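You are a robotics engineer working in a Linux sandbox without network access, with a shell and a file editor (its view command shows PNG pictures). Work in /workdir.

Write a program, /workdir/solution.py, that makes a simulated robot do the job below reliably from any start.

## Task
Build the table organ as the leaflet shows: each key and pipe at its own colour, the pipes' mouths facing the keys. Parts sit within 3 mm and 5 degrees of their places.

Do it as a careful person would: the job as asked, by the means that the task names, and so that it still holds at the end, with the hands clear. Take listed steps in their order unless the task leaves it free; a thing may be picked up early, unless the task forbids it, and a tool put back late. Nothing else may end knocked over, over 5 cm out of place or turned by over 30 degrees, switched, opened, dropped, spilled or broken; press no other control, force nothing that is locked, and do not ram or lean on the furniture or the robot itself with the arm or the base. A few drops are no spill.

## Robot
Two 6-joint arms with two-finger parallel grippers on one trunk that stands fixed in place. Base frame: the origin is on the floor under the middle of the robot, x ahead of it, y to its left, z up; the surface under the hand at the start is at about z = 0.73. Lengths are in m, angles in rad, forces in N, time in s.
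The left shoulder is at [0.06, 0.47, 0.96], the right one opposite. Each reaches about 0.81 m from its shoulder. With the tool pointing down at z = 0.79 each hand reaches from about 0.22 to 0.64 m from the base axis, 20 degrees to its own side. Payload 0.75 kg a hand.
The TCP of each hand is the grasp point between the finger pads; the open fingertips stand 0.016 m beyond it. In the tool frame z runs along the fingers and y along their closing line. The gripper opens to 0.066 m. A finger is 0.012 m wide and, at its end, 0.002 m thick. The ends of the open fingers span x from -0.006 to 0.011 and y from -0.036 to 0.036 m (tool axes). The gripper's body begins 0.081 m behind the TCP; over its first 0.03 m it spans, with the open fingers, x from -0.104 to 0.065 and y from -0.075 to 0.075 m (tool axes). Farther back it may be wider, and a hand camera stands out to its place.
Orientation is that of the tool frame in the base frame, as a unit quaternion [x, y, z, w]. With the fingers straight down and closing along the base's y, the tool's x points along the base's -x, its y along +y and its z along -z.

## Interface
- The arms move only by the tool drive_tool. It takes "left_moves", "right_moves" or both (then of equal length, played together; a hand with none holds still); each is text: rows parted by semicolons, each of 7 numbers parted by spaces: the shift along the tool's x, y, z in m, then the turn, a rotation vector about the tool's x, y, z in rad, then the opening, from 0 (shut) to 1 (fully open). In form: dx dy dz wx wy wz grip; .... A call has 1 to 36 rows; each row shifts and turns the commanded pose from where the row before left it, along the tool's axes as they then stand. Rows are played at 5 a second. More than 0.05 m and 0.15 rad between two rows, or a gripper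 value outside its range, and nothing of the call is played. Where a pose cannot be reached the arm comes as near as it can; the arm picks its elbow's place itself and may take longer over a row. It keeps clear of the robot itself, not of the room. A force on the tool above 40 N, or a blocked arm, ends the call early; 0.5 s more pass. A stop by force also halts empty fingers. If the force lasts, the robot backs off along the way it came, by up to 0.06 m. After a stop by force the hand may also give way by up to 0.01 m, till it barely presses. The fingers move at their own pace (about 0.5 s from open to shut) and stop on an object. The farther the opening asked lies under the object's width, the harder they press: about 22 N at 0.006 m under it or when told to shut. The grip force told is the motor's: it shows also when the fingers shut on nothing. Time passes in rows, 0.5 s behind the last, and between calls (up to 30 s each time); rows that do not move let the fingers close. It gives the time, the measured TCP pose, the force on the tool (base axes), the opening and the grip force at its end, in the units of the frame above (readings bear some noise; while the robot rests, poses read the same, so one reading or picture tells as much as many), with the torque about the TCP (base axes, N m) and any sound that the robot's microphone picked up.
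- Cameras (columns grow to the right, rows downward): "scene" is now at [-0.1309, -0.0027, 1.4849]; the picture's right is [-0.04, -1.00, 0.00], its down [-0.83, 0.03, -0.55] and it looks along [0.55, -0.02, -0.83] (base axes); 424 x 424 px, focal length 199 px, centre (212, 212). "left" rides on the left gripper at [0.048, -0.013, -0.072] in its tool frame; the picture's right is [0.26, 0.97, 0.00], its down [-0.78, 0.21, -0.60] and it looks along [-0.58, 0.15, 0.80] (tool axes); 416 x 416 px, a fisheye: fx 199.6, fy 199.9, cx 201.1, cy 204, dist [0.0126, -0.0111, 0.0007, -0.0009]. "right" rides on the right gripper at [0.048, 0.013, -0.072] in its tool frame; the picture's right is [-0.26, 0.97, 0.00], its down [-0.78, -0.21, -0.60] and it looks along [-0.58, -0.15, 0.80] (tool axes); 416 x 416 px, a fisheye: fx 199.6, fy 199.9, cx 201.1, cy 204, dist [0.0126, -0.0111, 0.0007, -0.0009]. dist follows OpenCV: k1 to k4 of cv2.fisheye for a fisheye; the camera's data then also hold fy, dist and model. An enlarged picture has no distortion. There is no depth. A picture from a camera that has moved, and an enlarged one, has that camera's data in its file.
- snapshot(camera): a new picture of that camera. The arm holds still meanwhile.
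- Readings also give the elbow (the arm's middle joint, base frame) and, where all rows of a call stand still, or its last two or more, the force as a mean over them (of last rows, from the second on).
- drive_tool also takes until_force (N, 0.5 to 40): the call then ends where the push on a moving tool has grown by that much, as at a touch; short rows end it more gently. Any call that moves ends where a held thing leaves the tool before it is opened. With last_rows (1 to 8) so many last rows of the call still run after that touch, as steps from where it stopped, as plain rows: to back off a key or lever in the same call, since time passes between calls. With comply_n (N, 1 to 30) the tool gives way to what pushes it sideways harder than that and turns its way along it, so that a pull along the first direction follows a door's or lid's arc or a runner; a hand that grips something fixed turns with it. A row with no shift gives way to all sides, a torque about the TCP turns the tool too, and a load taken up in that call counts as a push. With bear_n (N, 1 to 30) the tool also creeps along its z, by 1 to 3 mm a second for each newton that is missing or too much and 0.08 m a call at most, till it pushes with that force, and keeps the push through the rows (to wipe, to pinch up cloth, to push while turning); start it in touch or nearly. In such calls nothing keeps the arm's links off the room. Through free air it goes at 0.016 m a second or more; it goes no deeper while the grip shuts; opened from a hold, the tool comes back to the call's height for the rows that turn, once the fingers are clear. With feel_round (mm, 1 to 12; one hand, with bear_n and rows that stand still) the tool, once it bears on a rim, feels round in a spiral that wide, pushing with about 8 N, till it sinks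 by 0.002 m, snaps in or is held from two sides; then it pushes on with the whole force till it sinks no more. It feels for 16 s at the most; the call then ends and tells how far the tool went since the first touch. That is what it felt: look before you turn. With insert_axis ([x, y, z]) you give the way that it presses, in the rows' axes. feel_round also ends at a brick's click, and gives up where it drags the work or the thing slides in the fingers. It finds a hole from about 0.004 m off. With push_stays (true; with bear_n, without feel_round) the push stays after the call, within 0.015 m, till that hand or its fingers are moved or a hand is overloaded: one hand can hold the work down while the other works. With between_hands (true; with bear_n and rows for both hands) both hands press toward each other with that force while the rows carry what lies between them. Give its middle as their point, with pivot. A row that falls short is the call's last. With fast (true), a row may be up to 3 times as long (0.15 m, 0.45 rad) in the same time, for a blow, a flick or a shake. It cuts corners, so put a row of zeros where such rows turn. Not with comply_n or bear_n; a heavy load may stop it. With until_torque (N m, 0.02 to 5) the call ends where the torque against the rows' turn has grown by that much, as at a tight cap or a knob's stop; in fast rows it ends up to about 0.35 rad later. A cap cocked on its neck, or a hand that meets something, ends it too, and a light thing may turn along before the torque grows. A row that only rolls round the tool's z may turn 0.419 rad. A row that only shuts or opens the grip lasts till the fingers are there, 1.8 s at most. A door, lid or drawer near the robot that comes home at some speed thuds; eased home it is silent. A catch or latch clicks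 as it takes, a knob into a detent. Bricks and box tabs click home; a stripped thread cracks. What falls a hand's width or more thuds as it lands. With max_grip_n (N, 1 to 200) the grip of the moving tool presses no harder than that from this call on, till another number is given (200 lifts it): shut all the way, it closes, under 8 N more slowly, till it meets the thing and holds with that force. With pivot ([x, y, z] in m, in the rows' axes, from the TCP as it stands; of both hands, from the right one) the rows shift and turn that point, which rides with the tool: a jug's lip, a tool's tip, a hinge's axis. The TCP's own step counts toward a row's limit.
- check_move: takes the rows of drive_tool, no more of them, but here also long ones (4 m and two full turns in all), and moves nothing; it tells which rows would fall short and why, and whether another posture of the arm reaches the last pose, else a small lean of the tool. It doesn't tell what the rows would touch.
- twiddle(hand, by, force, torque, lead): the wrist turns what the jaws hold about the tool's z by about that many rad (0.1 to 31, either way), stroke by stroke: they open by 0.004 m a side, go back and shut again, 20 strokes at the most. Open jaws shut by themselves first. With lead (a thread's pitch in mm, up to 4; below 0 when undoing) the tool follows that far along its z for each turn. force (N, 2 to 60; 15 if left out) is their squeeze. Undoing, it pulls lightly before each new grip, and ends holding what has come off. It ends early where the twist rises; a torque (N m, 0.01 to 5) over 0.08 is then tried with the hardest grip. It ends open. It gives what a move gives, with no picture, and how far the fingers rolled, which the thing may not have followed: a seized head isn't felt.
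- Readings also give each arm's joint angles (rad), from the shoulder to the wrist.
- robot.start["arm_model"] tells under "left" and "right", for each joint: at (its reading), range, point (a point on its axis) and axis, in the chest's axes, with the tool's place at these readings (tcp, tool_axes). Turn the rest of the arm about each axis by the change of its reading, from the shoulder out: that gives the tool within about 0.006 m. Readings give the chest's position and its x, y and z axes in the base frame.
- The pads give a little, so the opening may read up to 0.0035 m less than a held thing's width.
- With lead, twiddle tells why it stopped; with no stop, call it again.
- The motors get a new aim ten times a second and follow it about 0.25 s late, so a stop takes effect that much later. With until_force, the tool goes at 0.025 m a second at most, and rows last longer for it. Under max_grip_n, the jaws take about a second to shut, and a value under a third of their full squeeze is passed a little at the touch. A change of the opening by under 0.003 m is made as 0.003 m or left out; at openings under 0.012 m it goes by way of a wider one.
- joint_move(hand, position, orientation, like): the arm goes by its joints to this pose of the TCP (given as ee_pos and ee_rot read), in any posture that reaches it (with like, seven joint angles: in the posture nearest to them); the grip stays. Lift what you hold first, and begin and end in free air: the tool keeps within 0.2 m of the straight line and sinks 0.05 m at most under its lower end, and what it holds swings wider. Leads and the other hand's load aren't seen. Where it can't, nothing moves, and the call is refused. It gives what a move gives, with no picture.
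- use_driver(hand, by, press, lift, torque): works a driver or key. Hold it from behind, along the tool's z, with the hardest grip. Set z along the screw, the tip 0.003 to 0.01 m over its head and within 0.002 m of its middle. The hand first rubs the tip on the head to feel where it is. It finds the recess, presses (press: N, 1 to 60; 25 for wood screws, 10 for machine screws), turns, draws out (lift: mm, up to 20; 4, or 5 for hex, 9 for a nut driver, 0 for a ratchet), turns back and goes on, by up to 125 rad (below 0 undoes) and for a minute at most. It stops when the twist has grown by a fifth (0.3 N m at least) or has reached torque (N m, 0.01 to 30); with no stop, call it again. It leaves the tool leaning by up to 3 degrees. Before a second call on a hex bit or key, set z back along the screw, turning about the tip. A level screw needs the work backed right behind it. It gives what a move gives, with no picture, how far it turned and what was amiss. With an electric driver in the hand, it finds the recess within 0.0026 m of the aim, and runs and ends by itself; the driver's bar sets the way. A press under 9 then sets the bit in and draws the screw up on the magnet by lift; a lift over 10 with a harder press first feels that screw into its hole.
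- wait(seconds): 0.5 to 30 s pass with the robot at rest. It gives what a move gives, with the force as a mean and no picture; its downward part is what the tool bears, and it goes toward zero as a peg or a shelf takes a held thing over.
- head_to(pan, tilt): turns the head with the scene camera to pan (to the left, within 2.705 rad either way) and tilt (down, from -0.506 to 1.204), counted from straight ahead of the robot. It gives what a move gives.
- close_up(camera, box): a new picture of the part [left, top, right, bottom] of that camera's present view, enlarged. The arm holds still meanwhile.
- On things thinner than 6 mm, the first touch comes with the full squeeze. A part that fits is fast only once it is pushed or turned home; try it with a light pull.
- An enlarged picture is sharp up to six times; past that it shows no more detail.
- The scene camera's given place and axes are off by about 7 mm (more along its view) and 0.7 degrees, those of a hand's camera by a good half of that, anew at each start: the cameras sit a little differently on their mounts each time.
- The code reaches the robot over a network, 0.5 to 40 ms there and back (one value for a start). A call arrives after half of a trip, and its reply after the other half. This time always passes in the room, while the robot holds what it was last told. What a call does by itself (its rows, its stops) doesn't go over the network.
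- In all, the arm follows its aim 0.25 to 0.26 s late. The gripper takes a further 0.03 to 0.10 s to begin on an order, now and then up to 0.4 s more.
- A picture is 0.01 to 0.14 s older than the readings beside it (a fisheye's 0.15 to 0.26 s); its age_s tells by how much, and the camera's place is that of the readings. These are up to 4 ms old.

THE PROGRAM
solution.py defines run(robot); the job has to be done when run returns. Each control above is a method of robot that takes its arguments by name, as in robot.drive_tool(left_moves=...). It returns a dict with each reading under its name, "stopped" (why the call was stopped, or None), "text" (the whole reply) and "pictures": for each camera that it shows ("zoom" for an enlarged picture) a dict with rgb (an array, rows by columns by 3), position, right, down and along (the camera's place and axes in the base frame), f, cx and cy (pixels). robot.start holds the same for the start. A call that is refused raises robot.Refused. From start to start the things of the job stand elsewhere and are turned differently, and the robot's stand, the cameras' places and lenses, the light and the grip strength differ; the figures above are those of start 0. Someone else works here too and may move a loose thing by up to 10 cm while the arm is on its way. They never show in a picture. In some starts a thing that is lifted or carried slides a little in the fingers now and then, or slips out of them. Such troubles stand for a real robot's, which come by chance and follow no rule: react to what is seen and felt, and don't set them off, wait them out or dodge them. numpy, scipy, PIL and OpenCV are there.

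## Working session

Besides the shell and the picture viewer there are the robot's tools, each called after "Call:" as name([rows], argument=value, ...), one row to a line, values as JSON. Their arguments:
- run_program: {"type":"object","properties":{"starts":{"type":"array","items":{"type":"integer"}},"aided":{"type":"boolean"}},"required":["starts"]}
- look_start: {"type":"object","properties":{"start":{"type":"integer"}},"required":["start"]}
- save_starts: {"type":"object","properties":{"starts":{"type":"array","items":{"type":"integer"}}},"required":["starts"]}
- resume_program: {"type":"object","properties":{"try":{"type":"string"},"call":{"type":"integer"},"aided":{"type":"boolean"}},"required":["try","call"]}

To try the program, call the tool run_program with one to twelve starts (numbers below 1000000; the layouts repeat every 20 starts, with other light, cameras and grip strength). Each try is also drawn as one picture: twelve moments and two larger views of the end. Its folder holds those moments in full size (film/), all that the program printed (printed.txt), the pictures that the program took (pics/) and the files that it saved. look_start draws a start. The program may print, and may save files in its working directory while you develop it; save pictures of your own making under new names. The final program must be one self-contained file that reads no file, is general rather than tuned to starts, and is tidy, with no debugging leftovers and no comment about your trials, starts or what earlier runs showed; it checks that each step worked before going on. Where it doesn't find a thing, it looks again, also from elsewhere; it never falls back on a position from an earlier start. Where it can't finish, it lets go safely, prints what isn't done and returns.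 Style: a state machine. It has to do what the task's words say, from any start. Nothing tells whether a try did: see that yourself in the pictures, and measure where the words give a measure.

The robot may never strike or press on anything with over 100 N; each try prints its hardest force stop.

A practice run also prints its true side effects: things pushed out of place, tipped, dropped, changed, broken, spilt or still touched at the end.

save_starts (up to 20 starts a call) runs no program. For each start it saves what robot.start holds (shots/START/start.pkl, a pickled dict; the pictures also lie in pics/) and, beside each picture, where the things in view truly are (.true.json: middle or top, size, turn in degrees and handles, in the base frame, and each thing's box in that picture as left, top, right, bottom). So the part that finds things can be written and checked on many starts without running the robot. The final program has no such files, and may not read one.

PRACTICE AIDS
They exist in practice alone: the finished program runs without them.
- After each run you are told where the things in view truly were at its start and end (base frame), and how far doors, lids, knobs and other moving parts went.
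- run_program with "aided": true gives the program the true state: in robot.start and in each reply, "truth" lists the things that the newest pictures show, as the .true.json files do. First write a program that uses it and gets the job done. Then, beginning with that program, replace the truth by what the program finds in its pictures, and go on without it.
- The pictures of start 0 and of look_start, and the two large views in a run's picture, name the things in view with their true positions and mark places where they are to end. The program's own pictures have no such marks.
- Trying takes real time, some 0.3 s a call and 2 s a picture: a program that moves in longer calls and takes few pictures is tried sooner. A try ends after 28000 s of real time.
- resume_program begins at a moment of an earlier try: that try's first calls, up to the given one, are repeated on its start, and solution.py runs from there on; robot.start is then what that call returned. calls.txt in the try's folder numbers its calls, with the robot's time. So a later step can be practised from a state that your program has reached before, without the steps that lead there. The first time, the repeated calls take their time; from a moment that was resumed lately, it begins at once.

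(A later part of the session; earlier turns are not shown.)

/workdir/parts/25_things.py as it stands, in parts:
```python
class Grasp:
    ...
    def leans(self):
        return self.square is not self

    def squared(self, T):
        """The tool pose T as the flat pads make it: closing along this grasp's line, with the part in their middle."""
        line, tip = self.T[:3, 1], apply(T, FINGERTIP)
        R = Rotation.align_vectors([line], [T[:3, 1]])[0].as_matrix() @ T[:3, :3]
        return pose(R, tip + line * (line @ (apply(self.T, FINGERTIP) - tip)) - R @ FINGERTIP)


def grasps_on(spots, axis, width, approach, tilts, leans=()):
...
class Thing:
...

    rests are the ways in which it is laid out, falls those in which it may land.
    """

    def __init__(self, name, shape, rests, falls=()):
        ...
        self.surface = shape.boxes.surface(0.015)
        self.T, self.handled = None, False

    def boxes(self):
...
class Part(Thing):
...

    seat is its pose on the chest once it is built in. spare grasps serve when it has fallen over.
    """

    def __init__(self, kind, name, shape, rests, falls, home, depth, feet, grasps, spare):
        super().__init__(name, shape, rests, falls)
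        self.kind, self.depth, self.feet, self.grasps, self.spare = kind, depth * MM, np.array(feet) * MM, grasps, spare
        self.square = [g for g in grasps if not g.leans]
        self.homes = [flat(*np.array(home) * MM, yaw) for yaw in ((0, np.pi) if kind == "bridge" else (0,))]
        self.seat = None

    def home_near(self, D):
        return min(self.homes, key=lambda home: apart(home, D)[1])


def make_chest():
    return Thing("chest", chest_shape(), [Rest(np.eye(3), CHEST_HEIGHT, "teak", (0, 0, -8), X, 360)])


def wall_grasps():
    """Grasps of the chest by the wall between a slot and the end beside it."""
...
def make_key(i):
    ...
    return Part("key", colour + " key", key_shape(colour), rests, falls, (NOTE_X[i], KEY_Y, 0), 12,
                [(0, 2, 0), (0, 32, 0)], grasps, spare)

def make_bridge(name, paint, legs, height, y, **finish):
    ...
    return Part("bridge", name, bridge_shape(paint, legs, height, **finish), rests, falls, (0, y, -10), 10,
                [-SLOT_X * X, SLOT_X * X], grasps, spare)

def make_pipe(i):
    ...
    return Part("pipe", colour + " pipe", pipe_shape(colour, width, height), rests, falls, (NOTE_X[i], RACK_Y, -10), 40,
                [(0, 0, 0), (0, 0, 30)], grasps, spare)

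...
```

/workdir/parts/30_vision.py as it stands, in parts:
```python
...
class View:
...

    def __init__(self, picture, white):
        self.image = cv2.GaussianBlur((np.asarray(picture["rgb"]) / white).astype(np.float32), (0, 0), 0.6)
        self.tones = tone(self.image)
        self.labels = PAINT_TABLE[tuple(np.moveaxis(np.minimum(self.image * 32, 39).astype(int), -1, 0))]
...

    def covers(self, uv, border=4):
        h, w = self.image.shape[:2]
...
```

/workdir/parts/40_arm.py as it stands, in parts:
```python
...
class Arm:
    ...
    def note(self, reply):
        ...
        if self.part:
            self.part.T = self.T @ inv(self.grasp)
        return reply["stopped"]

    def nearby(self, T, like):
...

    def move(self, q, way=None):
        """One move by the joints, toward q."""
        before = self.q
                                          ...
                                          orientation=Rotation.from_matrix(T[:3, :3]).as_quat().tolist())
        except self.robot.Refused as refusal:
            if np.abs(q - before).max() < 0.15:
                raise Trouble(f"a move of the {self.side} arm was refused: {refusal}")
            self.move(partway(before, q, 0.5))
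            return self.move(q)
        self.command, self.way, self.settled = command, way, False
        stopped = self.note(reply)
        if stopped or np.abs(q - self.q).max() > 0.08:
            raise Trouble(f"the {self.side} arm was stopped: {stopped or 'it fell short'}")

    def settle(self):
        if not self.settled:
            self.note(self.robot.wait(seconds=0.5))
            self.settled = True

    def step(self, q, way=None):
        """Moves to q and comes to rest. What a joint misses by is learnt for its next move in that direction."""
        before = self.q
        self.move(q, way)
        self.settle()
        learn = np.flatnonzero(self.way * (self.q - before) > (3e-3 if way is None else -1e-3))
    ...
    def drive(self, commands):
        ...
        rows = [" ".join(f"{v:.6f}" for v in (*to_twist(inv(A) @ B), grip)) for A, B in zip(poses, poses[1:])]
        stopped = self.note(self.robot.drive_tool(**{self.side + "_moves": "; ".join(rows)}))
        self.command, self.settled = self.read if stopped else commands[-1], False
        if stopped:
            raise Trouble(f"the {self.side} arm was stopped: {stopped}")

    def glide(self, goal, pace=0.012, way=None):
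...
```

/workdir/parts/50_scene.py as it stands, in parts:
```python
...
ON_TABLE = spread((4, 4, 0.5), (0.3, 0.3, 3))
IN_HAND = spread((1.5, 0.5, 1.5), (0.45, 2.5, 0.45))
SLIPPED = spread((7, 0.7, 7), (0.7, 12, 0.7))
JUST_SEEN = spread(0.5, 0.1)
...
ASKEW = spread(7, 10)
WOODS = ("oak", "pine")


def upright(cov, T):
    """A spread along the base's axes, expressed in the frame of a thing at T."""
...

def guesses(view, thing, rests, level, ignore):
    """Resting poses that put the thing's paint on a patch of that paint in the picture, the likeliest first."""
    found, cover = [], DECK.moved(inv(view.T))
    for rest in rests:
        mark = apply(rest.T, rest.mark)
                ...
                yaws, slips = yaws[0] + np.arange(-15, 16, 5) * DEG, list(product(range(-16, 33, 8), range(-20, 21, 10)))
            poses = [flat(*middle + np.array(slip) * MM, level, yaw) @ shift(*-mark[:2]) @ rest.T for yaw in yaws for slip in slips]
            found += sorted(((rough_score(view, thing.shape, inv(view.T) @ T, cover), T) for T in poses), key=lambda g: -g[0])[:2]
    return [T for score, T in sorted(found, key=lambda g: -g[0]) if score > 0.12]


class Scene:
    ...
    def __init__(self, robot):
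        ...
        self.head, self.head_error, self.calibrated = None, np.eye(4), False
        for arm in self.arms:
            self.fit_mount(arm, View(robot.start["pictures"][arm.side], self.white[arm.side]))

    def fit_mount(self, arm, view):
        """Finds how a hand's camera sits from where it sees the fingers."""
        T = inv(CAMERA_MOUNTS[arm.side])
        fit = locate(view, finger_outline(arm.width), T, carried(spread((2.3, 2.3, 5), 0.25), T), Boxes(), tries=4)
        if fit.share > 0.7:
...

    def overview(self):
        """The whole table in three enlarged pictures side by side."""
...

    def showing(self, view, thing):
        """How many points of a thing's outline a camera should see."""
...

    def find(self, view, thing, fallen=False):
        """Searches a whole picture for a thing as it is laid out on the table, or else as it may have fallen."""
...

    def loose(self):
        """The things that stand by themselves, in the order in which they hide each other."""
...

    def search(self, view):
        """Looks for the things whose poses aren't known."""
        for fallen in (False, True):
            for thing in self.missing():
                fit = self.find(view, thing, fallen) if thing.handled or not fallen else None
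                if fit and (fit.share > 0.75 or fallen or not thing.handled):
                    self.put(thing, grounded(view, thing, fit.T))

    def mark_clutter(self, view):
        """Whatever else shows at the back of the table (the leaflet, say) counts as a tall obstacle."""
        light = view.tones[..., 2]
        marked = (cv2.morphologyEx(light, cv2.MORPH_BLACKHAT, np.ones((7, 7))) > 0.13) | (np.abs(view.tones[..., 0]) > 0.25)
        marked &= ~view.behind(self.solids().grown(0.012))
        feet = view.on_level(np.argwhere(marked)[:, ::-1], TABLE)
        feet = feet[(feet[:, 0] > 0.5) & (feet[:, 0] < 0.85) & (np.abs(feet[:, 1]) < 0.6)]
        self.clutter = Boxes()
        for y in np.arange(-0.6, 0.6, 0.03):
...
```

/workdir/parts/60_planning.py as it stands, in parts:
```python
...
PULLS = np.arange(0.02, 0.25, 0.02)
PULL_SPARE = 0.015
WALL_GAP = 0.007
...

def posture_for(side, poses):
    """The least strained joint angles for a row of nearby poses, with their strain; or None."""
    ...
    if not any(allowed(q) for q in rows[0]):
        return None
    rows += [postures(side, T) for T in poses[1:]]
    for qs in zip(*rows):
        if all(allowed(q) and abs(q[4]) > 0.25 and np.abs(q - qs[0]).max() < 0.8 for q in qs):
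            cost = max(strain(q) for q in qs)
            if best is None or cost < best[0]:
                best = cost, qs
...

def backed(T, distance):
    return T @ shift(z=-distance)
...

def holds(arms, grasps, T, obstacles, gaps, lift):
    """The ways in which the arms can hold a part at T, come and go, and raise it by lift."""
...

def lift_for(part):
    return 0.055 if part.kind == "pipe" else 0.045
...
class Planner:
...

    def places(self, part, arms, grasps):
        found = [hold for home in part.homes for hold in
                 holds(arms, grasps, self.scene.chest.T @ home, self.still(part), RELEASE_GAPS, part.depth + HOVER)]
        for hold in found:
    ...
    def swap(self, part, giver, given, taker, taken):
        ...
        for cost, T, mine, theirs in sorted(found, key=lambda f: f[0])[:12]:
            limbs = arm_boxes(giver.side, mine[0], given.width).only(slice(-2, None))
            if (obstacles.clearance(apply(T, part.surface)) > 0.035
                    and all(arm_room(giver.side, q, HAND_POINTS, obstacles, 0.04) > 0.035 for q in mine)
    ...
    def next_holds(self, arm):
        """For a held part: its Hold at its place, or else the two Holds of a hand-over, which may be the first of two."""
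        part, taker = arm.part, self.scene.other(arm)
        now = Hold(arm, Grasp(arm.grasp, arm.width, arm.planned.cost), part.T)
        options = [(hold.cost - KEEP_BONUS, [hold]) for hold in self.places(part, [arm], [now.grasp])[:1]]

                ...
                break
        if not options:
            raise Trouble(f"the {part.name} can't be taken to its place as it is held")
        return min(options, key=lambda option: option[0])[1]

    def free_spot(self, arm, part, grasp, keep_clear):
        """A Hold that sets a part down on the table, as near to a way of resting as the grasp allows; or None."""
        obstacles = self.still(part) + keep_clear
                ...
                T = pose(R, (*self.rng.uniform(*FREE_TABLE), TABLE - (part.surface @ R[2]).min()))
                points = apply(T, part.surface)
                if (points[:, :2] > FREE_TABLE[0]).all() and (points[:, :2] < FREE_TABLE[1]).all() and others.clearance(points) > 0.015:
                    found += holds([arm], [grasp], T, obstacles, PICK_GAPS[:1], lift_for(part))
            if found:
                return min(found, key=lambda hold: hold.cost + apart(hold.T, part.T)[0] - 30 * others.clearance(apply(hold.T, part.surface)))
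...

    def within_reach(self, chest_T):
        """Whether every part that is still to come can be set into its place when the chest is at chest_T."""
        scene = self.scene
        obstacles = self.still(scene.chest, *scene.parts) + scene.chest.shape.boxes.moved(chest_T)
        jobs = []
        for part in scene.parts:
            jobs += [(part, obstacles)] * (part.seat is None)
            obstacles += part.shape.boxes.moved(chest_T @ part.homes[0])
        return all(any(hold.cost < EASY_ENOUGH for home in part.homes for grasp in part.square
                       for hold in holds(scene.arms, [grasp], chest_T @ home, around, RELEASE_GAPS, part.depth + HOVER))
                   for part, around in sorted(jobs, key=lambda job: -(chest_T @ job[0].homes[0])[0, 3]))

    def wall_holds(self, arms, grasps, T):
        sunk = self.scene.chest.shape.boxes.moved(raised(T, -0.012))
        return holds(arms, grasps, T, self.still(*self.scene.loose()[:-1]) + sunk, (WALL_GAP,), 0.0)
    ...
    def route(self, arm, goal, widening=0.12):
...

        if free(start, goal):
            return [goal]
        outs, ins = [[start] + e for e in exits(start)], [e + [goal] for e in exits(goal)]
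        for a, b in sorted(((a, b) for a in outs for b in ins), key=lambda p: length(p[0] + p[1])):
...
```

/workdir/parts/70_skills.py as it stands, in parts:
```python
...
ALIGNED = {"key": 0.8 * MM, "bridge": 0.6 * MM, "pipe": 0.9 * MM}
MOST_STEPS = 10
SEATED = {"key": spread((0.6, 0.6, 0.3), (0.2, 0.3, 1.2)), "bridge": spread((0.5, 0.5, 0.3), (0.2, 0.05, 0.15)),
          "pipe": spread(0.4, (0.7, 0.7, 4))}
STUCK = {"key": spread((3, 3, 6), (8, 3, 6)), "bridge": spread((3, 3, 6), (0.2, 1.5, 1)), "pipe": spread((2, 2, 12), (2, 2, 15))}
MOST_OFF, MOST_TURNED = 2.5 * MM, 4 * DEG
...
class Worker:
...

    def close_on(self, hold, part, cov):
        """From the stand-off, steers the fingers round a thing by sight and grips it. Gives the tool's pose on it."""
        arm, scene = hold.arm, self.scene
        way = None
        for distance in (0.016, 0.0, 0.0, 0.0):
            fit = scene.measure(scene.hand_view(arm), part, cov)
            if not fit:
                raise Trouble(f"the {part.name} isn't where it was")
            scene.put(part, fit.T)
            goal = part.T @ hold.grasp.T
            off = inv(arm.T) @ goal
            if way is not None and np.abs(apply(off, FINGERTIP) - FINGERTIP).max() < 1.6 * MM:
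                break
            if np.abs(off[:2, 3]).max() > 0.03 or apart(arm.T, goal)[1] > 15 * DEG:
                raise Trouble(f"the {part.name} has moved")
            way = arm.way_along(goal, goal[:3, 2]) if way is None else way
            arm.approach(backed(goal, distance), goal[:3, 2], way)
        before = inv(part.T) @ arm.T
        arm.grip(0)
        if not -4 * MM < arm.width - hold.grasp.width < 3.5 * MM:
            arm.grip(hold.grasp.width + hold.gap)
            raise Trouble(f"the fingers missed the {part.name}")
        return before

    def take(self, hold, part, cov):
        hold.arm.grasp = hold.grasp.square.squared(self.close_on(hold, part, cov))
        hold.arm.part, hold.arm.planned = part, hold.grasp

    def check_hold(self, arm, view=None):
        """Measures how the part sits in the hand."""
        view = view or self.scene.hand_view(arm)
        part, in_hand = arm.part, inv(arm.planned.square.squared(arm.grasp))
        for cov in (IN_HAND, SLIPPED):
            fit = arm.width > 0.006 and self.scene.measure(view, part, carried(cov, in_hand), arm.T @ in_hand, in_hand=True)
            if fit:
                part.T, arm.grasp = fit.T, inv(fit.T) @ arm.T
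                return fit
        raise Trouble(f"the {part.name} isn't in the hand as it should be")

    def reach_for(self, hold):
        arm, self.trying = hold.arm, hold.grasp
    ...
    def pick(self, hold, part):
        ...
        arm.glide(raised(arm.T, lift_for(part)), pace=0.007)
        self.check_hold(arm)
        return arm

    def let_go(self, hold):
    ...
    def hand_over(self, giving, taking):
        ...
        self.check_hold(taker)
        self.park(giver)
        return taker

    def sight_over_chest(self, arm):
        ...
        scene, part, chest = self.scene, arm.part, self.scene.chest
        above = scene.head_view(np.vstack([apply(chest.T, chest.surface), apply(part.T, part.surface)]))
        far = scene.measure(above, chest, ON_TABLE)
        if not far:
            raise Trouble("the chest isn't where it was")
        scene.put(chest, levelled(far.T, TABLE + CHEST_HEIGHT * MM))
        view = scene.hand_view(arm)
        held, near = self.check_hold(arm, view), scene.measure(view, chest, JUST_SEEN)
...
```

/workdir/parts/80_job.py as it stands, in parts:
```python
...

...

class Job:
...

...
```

```bash
cd /workdir && rm -rf tmp/parts_021 && cp -r parts tmp/parts_021 && python - <<'P'
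import re
def sub(f,a,b,n=1):
    s=open('parts/'+f).read(); assert s.count(a)>=1,(f,a); assert n==0 or s.count(a)==n,(f,a,s.count(a)); open('parts/'+f,'w').write(s.replace(a,b))
# ---- things
sub('25_things.py','''    def squared(self, T):
        """The tool pose T as the flat pads make it: closing along this grasp's line, with the part in their middle."""
        line, tip = self.T[:3, 1], apply(T, FINGERTIP)
        R = Rotation.align_vectors([line], [T[:3, 1]])[0].as_matrix() @ T[:3, :3]
        return pose(R, tip + line * (line @ (apply(self.T, FINGERTIP) - tip)) - R @ FINGERTIP)

''','')
sub('25_things.py','''        return self.square is not self

''','''        return self.square is not self


''') if '''        return self.square is not self

def''' in open('parts/25_things.py').read() else None
sub('25_things.py','''    rests are the ways in which it is laid out, falls those in which it may land.
    """
''','''    rests are the ways in which it is laid out, falls those in which it may land. Once it has been
    lost from sight after being handled, it is unsure which of its look-alike turns, the twins, it has.
    """
''')
sub('25_things.py',"        self.T, self.handled = None, False\n","        self.T, self.handled, self.unsure, self.twins = None, False, False, []\n")
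sub('25_things.py','''    seat is its pose on the chest once it is built in. spare grasps serve when it has fallen over.
    """

    def __init__(self, kind, name, shape, rests, falls, home, depth, feet, grasps, spare):
        super().__init__(name, shape, rests, falls)
''','''    seat is its pose on the chest once it is built in. spare grasps serve when it has fallen over.
    core is a point midway between each pair of faces that the fingers may grip.
    """

    def __init__(self, kind, name, shape, rests, falls, home, depth, feet, grasps, spare, core, turns=()):
        super().__init__(name, shape, rests, falls)
        self.core = np.array(core) * MM
        self.twins = [pose(R, self.core - R @ self.core) for R in turns]
''')
sub('25_things.py','''        return min(self.homes, key=lambda home: apart(home, D)[1])
''','''        return min(self.homes, key=lambda home: apart(home, D)[1])

    def squared(self, T):
        """The tool pose T on this part as the flat pads make it: square to two faces, with the part in their middle."""
        line, tip = np.round(T[:3, 1] / np.abs(T[:3, 1]).max() * 0.51), apply(T, FINGERTIP)
        R = Rotation.align_vectors([line], [T[:3, 1]])[0].as_matrix() @ T[:3, :3]
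        return pose(R, tip + line * (line @ (self.core - tip)) - R @ FINGERTIP)
''')
sub('25_things.py','''        line, tip = np.round(T[:3, 1] / np.abs(T[:3, 1]).max() * 0.51), apply(T, FINGERTIP)
''','''        line, tip = max((X, Y, Z, -X, -Y, -Z), key=lambda axis: axis @ T[:3, 1]), apply(T, FINGERTIP)
''')
sub('25_things.py',"[(0, 2, 0), (0, 32, 0)], grasps, spare)","[(0, 2, 0), (0, 32, 0)], grasps, spare, (0, 0, 7.3), (Rx(np.pi), Ry(np.pi), Rz(np.pi)))")
sub('25_things.py',"[-SLOT_X * X, SLOT_X * X], grasps, spare)","[-SLOT_X * X, SLOT_X * X], grasps, spare, (0, 0, (legs + height) / 2))")
sub('25_things.py',"[(0, 0, 0), (0, 0, 30)], grasps, spare)","[(0, 0, 0), (0, 0, 30)], grasps, spare, (0, 0, 0), [Rz(k * 90 * DEG) for k in (1, 2, 3)])")
sub('20_parts.py',"ORGAN = ","STAND_HOLES = np.array(list(product((-87, -29, 29, 87), (-36.5, 36.5), (6,)))) * MM\nORGAN = ")
# ---- arm
sub('40_arm.py','''    def move(self, q, way=None):
        """One move by the joints, toward q."""''','''    def move(self, q, way=None, splits=4):
        """One move by the joints, toward q. If it is refused, it is made in halves, and a short one as a row."""''')
sub('40_arm.py','''        except self.robot.Refused as refusal:
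            if np.abs(q - before).max() < 0.15:
                raise Trouble(f"a move of the {self.side} arm was refused: {refusal}")
            self.move(partway(before, q, 0.5))
            return self.move(q)
        self.command, self.way, self.settled = command, way, False
        stopped = self.note(reply)
        if stopped or np.abs(q - self.q).max() > 0.08:
            raise Trouble(f"the {self.side} arm was stopped: {stopped or 'it fell short'}")
''','''        except self.robot.Refused as refusal:
            if np.abs(q - before).max() < 0.15:
                self.drive([command])
            elif splits:
                self.move(partway(before, q, 0.5), splits=splits - 1)
                self.move(q, way, splits - 1)
            else:
                raise Trouble(f"a move of the {self.side} arm was refused: {refusal}")
        else:
            self.arrive(reply, command)
        self.way = way
        if np.abs(q - self.q).max() > 0.08:
            raise Trouble(f"the {self.side} arm fell short")

    def arrive(self, reply, command):
        self.note(reply)
        self.command, self.settled = self.read if reply["stopped"] else command, False
        if reply["stopped"]:
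            raise Trouble(f"the {self.side} arm was stopped: {reply['stopped']}")
''')
sub('40_arm.py','''            self.part.T = self.T @ inv(self.grasp)
        return reply["stopped"]
''','''            self.part.T = self.T @ inv(self.grasp)
''')
sub('40_arm.py','''        stopped = self.note(self.robot.drive_tool(**{self.side + "_moves": "; ".join(rows)}))
        self.command, self.settled = self.read if stopped else commands[-1], False
        if stopped:
            raise Trouble(f"the {self.side} arm was stopped: {stopped}")
''','''        self.arrive(self.robot.drive_tool(**{self.side + "_moves": "; ".join(rows)}), commands[-1])
''')
# ---- vision
sub('30_vision.py','''    def __init__(self, picture, white):
''','''    def __init__(self, picture, white):
        self.picture = picture
''')
sub('30_vision.py','''    def covers(self, uv, border=4):''','''    def shows(self, paint, point, radius):
        """Whether there is some of a paint within a radius of a point in the base frame."""
        c = apply(inv(self.T), point)
        (u, v), r = self.project(c).astype(int), int(self.focal[0] * radius / np.linalg.norm(c)) + 1
        return c[2] > 0 and (self.labels[max(v - r, 0):max(v + r, 0), max(u - r, 0):max(u + r, 0)] == PAINT[paint]).sum() >= 10

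    def covers(self, uv, border=4):''')
# ---- scene
sub('50_scene.py','''        for arm in self.arms:
            self.fit_mount(arm, View(robot.start["pictures"][arm.side], self.white[arm.side]))

    def fit_mount(self, arm, view):
        """Finds how a hand's camera sits from where it sees the fingers."""
        T = inv(CAMERA_MOUNTS[arm.side])
''','''
    def fit_mount(self, arm, pictures):
        """Finds how a hand's camera sits from the fingers' silhouette, which is what is dark in all its pictures."""
        light = np.max([picture["rgb"] for picture in pictures], 0) / self.white[arm.side]
        view, T = View({**pictures[0], "rgb": np.interp(light, (0.42, 1), (0.22, 1))}, 1), inv(CAMERA_MOUNTS[arm.side])
''')
sub('50_scene.py','''def guesses(view, thing, rests, level, ignore):
    """Resting poses that put the thing's paint on a patch of that paint in the picture, the likeliest first."""
    found, cover = [], DECK.moved(inv(view.T))
''','''def likeliest(view, thing, groups):
    """The two poses of each group that agree best with a picture, the best first."""
    cover = DECK.moved(inv(view.T))
    scored = [sorted(((rough_score(view, thing.shape, inv(view.T) @ T, cover), T) for T in group), key=lambda g: -g[0]) for group in groups]
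    return [T for score, T in sorted((g for group in scored for g in group[:2]), key=lambda g: -g[0]) if score > 0.12]


def guesses(view, rests, level, ignore):
    """For each patch of a thing's paint in the picture, the resting poses that put the thing there."""
''')
sub('50_scene.py','''            poses = [flat(*middle + np.array(slip) * MM, level, yaw) @ shift(*-mark[:2]) @ rest.T for yaw in yaws for slip in slips]
            found += sorted(((rough_score(view, thing.shape, inv(view.T) @ T, cover), T) for T in poses), key=lambda g: -g[0])[:2]
    return [T for score, T in sorted(found, key=lambda g: -g[0]) if score > 0.12]
''','''            yield [flat(*middle + np.array(slip) * MM, level, yaw) @ shift(*-mark[:2]) @ rest.T for yaw in yaws for slip in slips]
''')
sub('50_scene.py','''    def showing(self, view, thing):''','''    def identify(self, view, thing, cov, in_hand=False):
        """Takes an unsure thing to be turned as that twin which a view favours. Gives the turn."""
        turns = [np.eye(4)] + thing.twins
        if not thing.unsure or not thing.twins:
            return turns[0]
        fits = [self.measure(view, thing, carried(cov, turn), thing.T @ turn, in_hand=in_hand) for turn in turns]
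        turn = turns[np.argmax([fit.score * (1 if k else TWIN_DOUBT) if fit else 0 for k, fit in enumerate(fits)])]
        thing.T = thing.T @ turn
        for arm in self.arms:
            if arm.part is thing:
                arm.grasp = inv(turn) @ arm.grasp
        return turn

    def showing(self, view, thing):''')
sub('50_scene.py','WOODS = ("oak", "pine")\n','WOODS = ("oak", "pine")\nTWIN_DOUBT = 1.12\n')
s=open('parts/50_scene.py').read()
a=s.index('    def find(self, view, thing, fallen=False):'); b=s.index('    def loose(self):')
s=s[:a]+'''    def in_holes(self, view, thing):
        """For each hole of the stand over which a pipe's band shows, the poses of that pipe in it."""
        rest = thing.rests[0]
        for hole in apply(self.stand.T, STAND_HOLES) if rest.axis is None and self.stand.T is not None else ():
            poses = (flat(*hole, yaw) for yaw in np.arange(0, 360, 15) * DEG)
            yield [T for T in poses if (view.T[:3, 3] - hole) @ T[:3, 1] < 0 and view.shows(rest.paint, apply(T, rest.mark), 0.012)]

    def find(self, view, thing, fallen=False):
        """Searches a whole picture for a thing as it is laid out on the table, or else as it may have fallen."""
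        robot = view.behind(DECK.grown(0.003) + self.arms[0].boxes() + self.arms[1].boxes())
        ignore = robot, robot | view.behind(sum((p.boxes() for p in self.parts if p.kind != "key"), Boxes()).grown(0.002))
        ways = [(self.in_holes(view, thing), ROUGHLY), (guesses(view, thing.rests, TABLE, ignore), ROUGHLY)]
        if fallen:
            ways += [(guesses(view, thing.falls, TABLE, ignore), ROUGHLY + spread(1, 2))]
            ways += [([[self.chest.T @ home for home in thing.homes]] if self.chest.T is not None else [], ASKEW)]
            ways += [(guesses(view, thing.rests + thing.falls, TABLE + level * MM, ignore), ASKEW) for level in (10, 40, CHEST_HEIGHT + 8)]
        best = None
        for groups, cov in ways:
            for T in likeliest(view, thing, groups)[:4]:
                fit = self.measure(view, thing, upright(cov, T), T)
                if fit and (best is None or fit.share > best.share + 0.03):
                    best = fit
                if best and best.share > (0.88 if fallen else 0.75):
                    return best
        return best

'''+s[b:]
a=s.index('    def search(self, view):'); b=s.index('    def mark_clutter')
s=s[:a]+'''    def search(self, view):
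        """Looks for the things whose poses aren't known: twice, as one that is found helps to find the next."""
        for thing in self.missing():
            fit = self.find(view, thing)
            if fit and fit.share > 0.75:
                self.discover(view, thing, fit)
        for thing in self.missing():
            fit = self.find(view, thing, fallen=thing.handled)
            if fit:
                self.discover(view, thing, fit)

    def discover(self, view, thing, fit):
        self.put(thing, grounded(view, thing, fit.T))
        thing.unsure = thing.handled

'''+s[b:]
open('parts/50_scene.py','w').write(s)
sub('50_scene.py',"IN_HAND = spread((1.5, 0.5, 1.5), (0.45, 2.5, 0.45))\nSLIPPED = spread((7, 0.7, 7), (0.7, 12, 0.7))","IN_HAND = spread((1.5, 0.6, 1.5), (0.45, 2.5, 0.45))\nSLIPPED = spread((7, 1, 7), (0.7, 12, 0.7))")
P
sed -n 1,16p parts/25_things.py
```

```text
class Grasp:
    """A tool pose in a part's frame, the part's width between the fingers, and how awkward the hold is.

    A grasp that leans off the part's faces holds it askew, somewhere between itself and the grasp square.
    """

    def __init__(self, T, width, cost=0.0):
        self.T, self.width, self.cost, self.square = T, width, cost, self

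    @property
    def leans(self):
        return self.square is not self


def grasps_on(spots, axis, width, approach, tilts, leans=()):
    """Grasps that close along an axis, or lean off it, with the fingertips as deep as the spots (mm, with a cost)."""
```

```bash
cd /workdir && cat > ed.py <<'P'
def sub(f,a,b,n=1):
    s=open('/workdir/parts/'+f).read(); assert s.count(a)>=1,(f,a); assert n==0 or s.count(a)==n,(f,a,s.count(a)); open('/workdir/parts/'+f,'w').write(s.replace(a,b))
def span(f,a,b,new):
    s=open('/workdir/parts/'+f).read(); i=s.index(a); j=s.index(b,i+1) if b else len(s); open('/workdir/parts/'+f,'w').write(s[:i]+new+s[j:])
P
python - <<'P'
exec(open('ed.py').read())
F='60_planning.py'
sub(F,'PULL_SPARE = 0.015','PULL_SPARE = 0.03')
span(F,'def posture_for(','def backed(','''def posture_for(side, poses, slack=0.0):
    """The least strained joint angles for a row of nearby poses, with their strain; or None."""
    best = None
    rows = [postures(side, poses[0])]
    if not any(allowed(q, slack * RESERVE) for q in rows[0]):
        return None
    rows += [postures(side, T) for T in poses[1:]]
    for qs in zip(*rows):
        if all(allowed(q, slack * RESERVE) and abs(q[4]) > 0.25 - 0.1 * slack and np.abs(q - qs[0]).max() < 0.8 + slack / 2 for q in qs):
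            cost = max(strain(q) for q in qs)
            if best is None or cost < best[0]:
                best = cost, qs
    return best


''')
span(F,'def holds(','def lift_for(','''def holds(arms, grasps, T, obstacles, gaps, lift, slack=0.0):
    """The ways in which the arms can hold a part at T, come and go, and raise it by lift. slack is the share of the margins given up."""
    found, keep = [], 1 - slack
    for grasp in grasps:
        tool = T @ grasp.T
        able = [arm for arm in arms if any(allowed(q, slack * RESERVE) for q in postures(arm.side, tool))]
        fingers = finger_points(grasp.width + gaps[0])
        stand_off = able and next((d for d in STAND_OFFS if obstacles.clearance(apply(backed(tool, d), fingers), 0.01) > 0.007 * keep), 0)
        if not stand_off:
            continue
        leeways = [obstacles.clearance(apply(tool, finger_track(grasp.width + gap, stand_off)), min(gap / 2, 0.005)) for gap in gaps]
        widest = int(np.argmax(leeways))
        for arm in able if leeways[widest] > (0.4 - 2 * slack) * MM else ():
            best = posture_for(arm.side, [tool, backed(tool, stand_off), raised(tool, lift)], slack)
            room = best and min(arm_room(arm.side, q, HAND_POINTS, obstacles, 0.025) for q in best[1])
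            if best and room > 0.006 * keep:
                tightness = (1 - room / 0.025) ** 2 + 2 * (1 - leeways[widest] / 0.005) ** 2 + 0.1 * widest + 10 * (stand_off - STAND_OFFS[0])
                found.append(Hold(arm, grasp, T, best[1], gaps[widest], stand_off, best[0] + tightness + grasp.cost / 2))
    return sorted(found, key=lambda h: h.cost)


''')
sub(F,'def places(self, part, arms, grasps):','def places(self, part, arms, grasps, slack=0.0):')
sub(F,'self.still(part), RELEASE_GAPS, part.depth + HOVER)]','self.still(part), RELEASE_GAPS, part.depth + HOVER, slack)]')
sub(F,'''            limbs = arm_boxes(giver.side, mine[0], given.width).only(slice(-2, None))
''','''            limbs = arm_boxes(giver.side, mine[0], given.width).only(slice(-2, None)) + HAND_BODY.grown(-0.005).moved(T @ given.T)
''')
sub(F,'''"""For a held part: its Hold at its place, or else the two Holds of a hand-over, which may be the first of two."""''','''"""For a held part: its Hold at its place, or the two Holds of a hand-over (perhaps the first of two), or none."""''')
sub(F,'self.places(part, [arm], [now.grasp])[:1]]','self.places(part, [arm], [now.grasp], slack=0.5)[:1]]')
sub(F,'''        if not options:
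            raise Trouble(f"the {part.name} can't be taken to its place as it is held")
        return min(options, key=lambda option: option[0])[1]
''','''        return min(options, key=lambda option: option[0], default=(0, []))[1]
''')
sub(F,'''                points = apply(T, part.surface)
                if (points[:, :2] > FREE_TABLE[0]).all() and (points[:, :2] < FREE_TABLE[1]).all() and others.clearance(points) > 0.015:
''','''                points = apply(T, part.surface)
                on_table = (points[:, :2] > FREE_TABLE[0]).all() and (points[:, :2] < FREE_TABLE[1]).all()
                if on_table and abs(R[2] @ grasp.T[:3, 1]) < 0.3 and others.clearance(points) > 0.015:
''')
sub(F,'''"""A Hold that sets a part down on the table, as near to a way of resting as the grasp allows; or None."""''','''"""A Hold that sets a part down between level fingers, as near to a way of resting as the grasp allows; or None."""''')
span(F,'    def within_reach(','    def wall_holds(','''    def within_reach(self, chest_T):
        """Whether every part that is still to come can be set into its place when the chest is at chest_T."""
        scene = self.scene
        built = self.still(scene.chest, *scene.parts) + scene.chest.shape.boxes.moved(chest_T)
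        jobs = []
        for k, part in enumerate(scene.parts):
            waiting = (later.boxes() for later in scene.parts[k + 1:] if later.kind == "pipe" and later.seat is None)
            jobs += [(part, sum(waiting, built))] * (part.seat is None)
            built += part.shape.boxes.moved(chest_T @ part.homes[0])
        return all(any(hold.cost < EASY_ENOUGH for home in part.homes for grasp in part.square
                       for hold in holds(scene.arms, [grasp], chest_T @ home, around, RELEASE_GAPS, part.depth + HOVER))
                   for part, around in sorted(jobs, key=lambda job: -(chest_T @ job[0].homes[0])[0, 3]))

''')
sub(F,'''        if free(start, goal):
            return [goal]
''','''        if ends[1][1] < -0.004:
            raise Trouble(f"something is where the {arm.side} arm is to go")
        if free(start, goal):
            return [goal]
''')

F='70_skills.py'
span(F,'    def calibrate(self):','    def look_around(self):','''    def calibrate(self):
        """Finds the hand cameras' mounts, the joints' offsets and the head camera's error from views of the chest."""
        scene, chest, sights = self.scene, self.scene.chest, []
        _, before = scene.sight_chest()
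        for arm in scene.arms:
            pictures = [self.robot.start["pictures"][arm.side]]
            for q in self.planner.calibration_postures(arm):
                if sum(sight[0] is arm for sight in sights) == CALIBRATION_VIEWS:
                    break
                self.travel(arm, q)
                view = scene.hand_view(arm)
                view.cov = spread(9, 2.8)
                pictures.append(view.picture)
                fit = scene.measure(view, chest, ON_TABLE, least=0.65)
                if fit:
                    sights.append((arm, arm.read, inv(view.T) @ fit.T, fit.cov))
                    scene.fit_offsets(sights)
            scene.fit_mount(arm, pictures)
            self.park(arm)
        view, fit = scene.sight_chest()
        if apart(before.T, fit.T)[0] > 0.004 or any(sum(s[0] is arm for s in sights) < 2 for arm in scene.arms):
            raise Trouble("the chest has moved or wasn't seen well enough")
        scene.fit_offsets(sights, (view.read, inv(view.T) @ fit.T, fit.cov))

''')
span(F,'    def close_on(','    def reach_for(','''    def close_on(self, hold, part, cov):
        """From the stand-off, steers the fingers round a thing by sight and grips it. Gives the tool's pose on it."""
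        arm, scene, grasp = hold.arm, self.scene, hold.grasp.T
        way = None
        for distance in (0.016, 0.0, 0.0, 0.0):
            view = scene.hand_view(arm)
            grasp = inv(scene.identify(view, part, cov)) @ grasp
            fit = scene.measure(view, part, cov)
            if not fit:
                raise Trouble(f"the {part.name} isn't where it was")
            scene.put(part, fit.T)
            goal = part.T @ grasp
            off = inv(arm.T) @ goal
            if way is not None and np.abs(apply(off, FINGERTIP) - FINGERTIP).max() < 1.6 * MM:
                break
            if np.abs(off[:2, 3]).max() > 0.03 or apart(arm.T, goal)[1] > 15 * DEG:
                raise Trouble(f"the {part.name} has moved")
            way = arm.way_along(goal, goal[:3, 2]) if way is None else way
            arm.approach(backed(goal, distance), goal[:3, 2], way)
        before = inv(part.T) @ arm.T
        arm.grip(0)
        if not -4 * MM < arm.width - hold.grasp.width < 3.5 * MM:
            arm.grip(hold.grasp.width + hold.gap)
            raise Trouble(f"the fingers missed the {part.name}")
        return before

    def take(self, hold, part, cov):
        hold.arm.grasp = self.close_on(hold, part, cov)
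        hold.arm.part, hold.arm.planned = part, hold.grasp

    def check_hold(self, arm, view=None):
        """Measures how the part sits in the hand."""
        scene, part, view = self.scene, arm.part, view or self.scene.hand_view(arm)
        if arm.width < EMPTY_GRIP:
            raise Trouble(f"the {part.name} has left the hand")
        arm.grasp = part.squared(arm.grasp)
        part.T, best = arm.T @ inv(arm.grasp), None
        scene.identify(view, part, carried(IN_HAND, arm.grasp), in_hand=True)
        for cov in (IN_HAND, SLIPPED):
            fit = scene.measure(view, part, carried(cov, inv(arm.grasp)), in_hand=True)
            best = fit if fit and (not best or fit.score > 1.15 * best.score) else best
            if best and best.share > 0.85:
                break
        if not best:
            raise Trouble(f"the {part.name} isn't in the hand as it should be")
        part.T, arm.grasp = best.T, inv(best.T) @ arm.T
        return best

''')
sub(F,'carried(IN_HAND, arm.grasp), in_hand=True)','carried(IN_HAND, inv(arm.grasp)), in_hand=True)')
sub(F,'MOST_STEPS = 10\n','MOST_STEPS = 10\nEMPTY_GRIP = 0.006\nCAUGHT = {"key": 0.004, "bridge": 0.004, "pipe": 0.008}\n')
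sub(F,'''        above = scene.head_view(np.vstack([apply(chest.T, chest.surface), apply(part.T, part.surface)]))
        far = scene.measure(above, chest, ON_TABLE)
        if not far:
            raise Trouble("the chest isn't where it was")
        scene.put(chest, levelled(far.T, TABLE + CHEST_HEIGHT * MM))
        view = scene.hand_view(arm)
''','''        above, far = scene.sight_chest(apply(part.T, part.surface))
        scene.put(chest, levelled(far.T, TABLE + CHEST_HEIGHT * MM))
        scene.identify(above, part, HAND_ERROR)
        view = scene.hand_view(arm)
''')
sub(F,'''            D = self.sight_over_chest(arm)
            miss = apply(D, part.feet) - apply(home, part.feet)
''','''            D = self.sight_over_chest(arm)
            if apart(home, D)[1] > 25 * DEG:
                raise Trouble(f"the {part.name} is held the wrong way round")
            miss = apply(D, part.feet) - apply(home, part.feet)
''')
sub(F,'[:, 2].max() > 0.004:\n            raise Trouble(f"the {part.name} doesn\'t go in")','[:, 2].max() > CAUGHT[part.kind]:\n            raise Trouble(f"the {part.name} doesn\'t go in")')
sub(F,'''        part = arm.part
        hold = self.planner.free_spot''','''        part = arm.part
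        self.park(self.scene.other(arm))
        hold = self.planner.free_spot''')
sub(F,'''            return None
        home = part.home_near(inv(scene.chest.T) @ part.T)
''','''            return None
        scene.identify(view, part, ON_TABLE)
        home = part.home_near(inv(scene.chest.T) @ part.T)
        if apart(scene.chest.T @ home, part.T)[1] > 45 * DEG:
            return inv(scene.chest.T) @ part.T
''')
sub('50_scene.py','''    def overview(self):''','''    def sight_chest(self, *more):
        """A view of the head camera that shows the chest and some more points, and the chest's fit in it."""
        view = self.head_view(np.vstack([apply(self.chest.T, self.chest.surface), *more]))
        fit = self.measure(view, self.chest, ON_TABLE)
        if not fit:
            raise Astray("the chest isn't where it was")
        return view, fit

    def overview(self):''')
sub('50_scene.py','''def upright(cov, T):''','''class Astray(Trouble):
    """The chest has to be found anew."""


def upright(cov, T):''')

F='80_job.py'
span(F,'MOST_SETBACKS = 7','    def begin(self):','''MOST_SETBACKS = 8
MOST_STATES = 1000
LEAFLET_STEPS = (4, 8, 9, 10, 14, 18)


class Job:
    """The state machine. Each state does one step and returns the next state, or None at the end."""

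    def __init__(self, robot):
        self.robot, self.worker = robot, Worker(robot)
        self.scene, self.planner = self.worker.scene, self.worker.planner
        self.part = self.arranged = None
        self.lane, self.sought, self.step = Boxes(), set(), 0
        self.setbacks = {part: 0 for part in self.scene.parts + [None]}

    @property
    def arm(self):
        """The arm that holds a part, or None."""
        return next((arm for arm in self.scene.arms if arm.part), None)

    def run(self):
        state = self.begin
        for _ in range(MOST_STATES):
            try:
                state = state()
            except (Trouble, self.robot.Refused, np.linalg.LinAlgError) as trouble:
                self.count(trouble)
                state = self.regain if isinstance(trouble, Astray) else self.recover
            if state is None or self.setbacks[None] >= MOST_SETBACKS:
                break
        self.leave()

    def count(self, trouble):
        """Books a setback on the part at hand, or on the whole job once that part has been given up."""
        print(f"Setback: {trouble}.")
        if self.setbacks[self.part] > MOST_SETBACKS:
            self.part = None
        self.setbacks[self.part] += 1
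        self.worker.shun()

    def open(self, thing):
        """Whether a thing hasn't been given up."""
        return self.setbacks.get(thing, 0) < MOST_SETBACKS

''')
sub(F,'''        return self.look_around if any(self.setbacks.get(thing, 0) < MOST_SETBACKS for thing in scene.missing()) else self.arrange
''','''        if self.arm:
            return self.carry
        return self.look_around if any(thing is self.part or thing not in self.sought for thing in scene.missing()) else self.arrange
''')
sub(F,'''    def look_around(self):
        self.worker.look_around()
''','''    def look_around(self):
        self.sought = set(self.scene.missing())
        self.worker.look_around()
''')
span(F,'    def clear_away(self','def run(robot):','''    def clear_away(self, blocker):
        self.worker.pick(self.planner.aside_hold(blocker, self.lane), blocker)
        return self.lay_aside

    def choose(self):
        """Takes up the next part in the leaflet's order. Each finished step of the leaflet is inspected first."""
        parts, self.worker.trying = self.scene.parts, None
        self.part = next((p for p in parts if p.seat is None and self.open(p)), None)
        step = np.searchsorted(LEAFLET_STEPS, parts.index(self.part) if self.part else len(parts), side="right")
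        self.step, finished = step, step > self.step
        if finished:
            return self.inspect
        if self.part and self.part.T is None:
            raise Trouble(f"the {self.part.name} isn't to be seen")
        return self.part and self.fetch

    def fetch(self):
        scene = self.scene
        known = len(scene.missing())
        scene.check(scene.overview())
        if len(scene.missing()) > known:
            return self.survey
        blocker = self.planner.blocker(self.part)
        if blocker:
            self.lane = self.part.boxes().grown(0.04)
            return self.clear_away(blocker)
        self.worker.pick(self.planner.first_hold(self.part), self.part)
        return self.carry

    def carry(self):
        """Sets the held part in its place, or passes it to the hand that can."""
        arm = self.arm
        if arm.part is not self.part or not self.open(self.part) or arm.planned.leans:
            return self.lay_aside
        plan = self.planner.next_holds(arm)
        if not plan:
            self.count(f"the {self.part.name} can't be taken to its place as it is held")
            return self.lay_aside
        if len(plan) == 2:
            self.worker.hand_over(*plan)
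            return self.carry
        self.worker.place(plan[0])
        return lambda: self.verify(arm)

    def verify(self, arm):
        """Checks that the part that an arm has let go sits in its place."""
        scene, part = self.scene, self.part
        D = self.worker.find_on_chest(scene.hand_view(arm), part)
        if D is None or not in_place(part, D) or part.unsure:
            self.worker.park(arm)
            D = self.worker.find_on_chest(scene.head_view(apply(scene.chest.T, ORGAN)), part)
        self.record(part, D)
        return self.choose

    def record(self, part, D):
        part.T = None if D is None else self.scene.chest.T @ D
        part.seat = D if D is not None and in_place(part, D) else None
        if part.seat is None:
            raise Trouble(f"the {part.name} doesn't sit right")

    def recover(self):
        """After a setback: goes on with what is still in a hand, else looks at the table anew."""
        self.regain()
        return self.carry if self.arm else self.survey

    def regain(self):
        """Takes the hands clear, and looks at the table anew."""
        for arm in sorted(self.scene.arms, key=lambda a: a.part is not None):
            arm.settle()
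            if arm.part and arm.width < EMPTY_GRIP:
                arm.part.T = arm.part = None
            self.worker.withdraw(arm)
        self.arranged = None
        return self.survey

    def lay_aside(self):
        """Puts down a part that is in the way, is held askew or won't go into its place."""
        self.worker.set_down(self.arm, self.lane)
        return self.survey

    def inspect(self):
        """Looks the organ over with the hands clear. A part that has come out of its place is taken up again."""
        scene, worker = self.scene, self.worker
        for arm in scene.arms:
            worker.park(arm)
        view = scene.head_view(apply(scene.chest.T, ORGAN))
        seated = [part for part in scene.parts if part.seat is not None]
        free = [part for part in seated if self.open(part) and not any(other.locks(part) for other in seated)]
        doubtful = [part for part in free if scene.in_sight(view, part)
                    and ((D := worker.find_on_chest(view, part)) is None or not in_place(part, D))]
        for self.part in doubtful:
            self.record(self.part, worker.find_on_chest(worker.near_view(self.part), self.part))
        return self.choose

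    def leave(self):
        """Frees the hands as gently as may be, takes them clear and tells what isn't done."""
        for arm in self.scene.arms:
            try:
                if arm.part:
                    self.worker.let_down(arm)
                self.worker.park(arm)
            except (Trouble, self.robot.Refused) as trouble:
                print(f"Setback: {trouble}.")
        undone = [part.name for part in self.scene.parts if part.seat is None]
        print("Not in place: " + ", ".join(undone) + "." if undone else "The organ is built.")


''')
sub('25_things.py','''    def squared(self, T):''','''    def locks(self, other):
        """Whether this part, once seated, keeps another from being lifted out."""
        return self.name == "key rail" and other.kind == "key" or self.kind == "pipe" and other.name == "pipe rack"

    def squared(self, T):''')
sub('70_skills.py','''        self.check_hold(arm)
        return arm
''','''        self.check_hold(arm)
''')
sub('70_skills.py','''        self.park(giver)
        return taker
''','''        self.park(giver)
''')
P
grep -n "def survey" -A22 parts/80_job.py
```

```text
51:    def survey(self):
52-        """Finds everything with the head's camera, the hands out of its way."""
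53-        scene = self.scene
54-        for arm in scene.arms:
55-            self.worker.park(arm)
56-        view = scene.overview()
57-        scene.check(view)
58-        scene.search(view)
59-        if scene.chest.T is None:
60-            self.worker.look_around()
61-        if scene.chest.T is None:
62-            raise Trouble("the chest isn't to be seen")
63-        scene.mark_clutter(view)
64-        if not scene.calibrated:
65-            return self.calibrate
66-        if self.arm:
67-            return self.carry
68-        return self.look_around if any(thing is self.part or thing not in self.sought for thing in scene.missing()) else self.arrange
69-
70-    def calibrate(self):
71-        self.worker.calibrate()
72-        for thing in self.scene.loose()[1:]:
73-            thing.T = None
```

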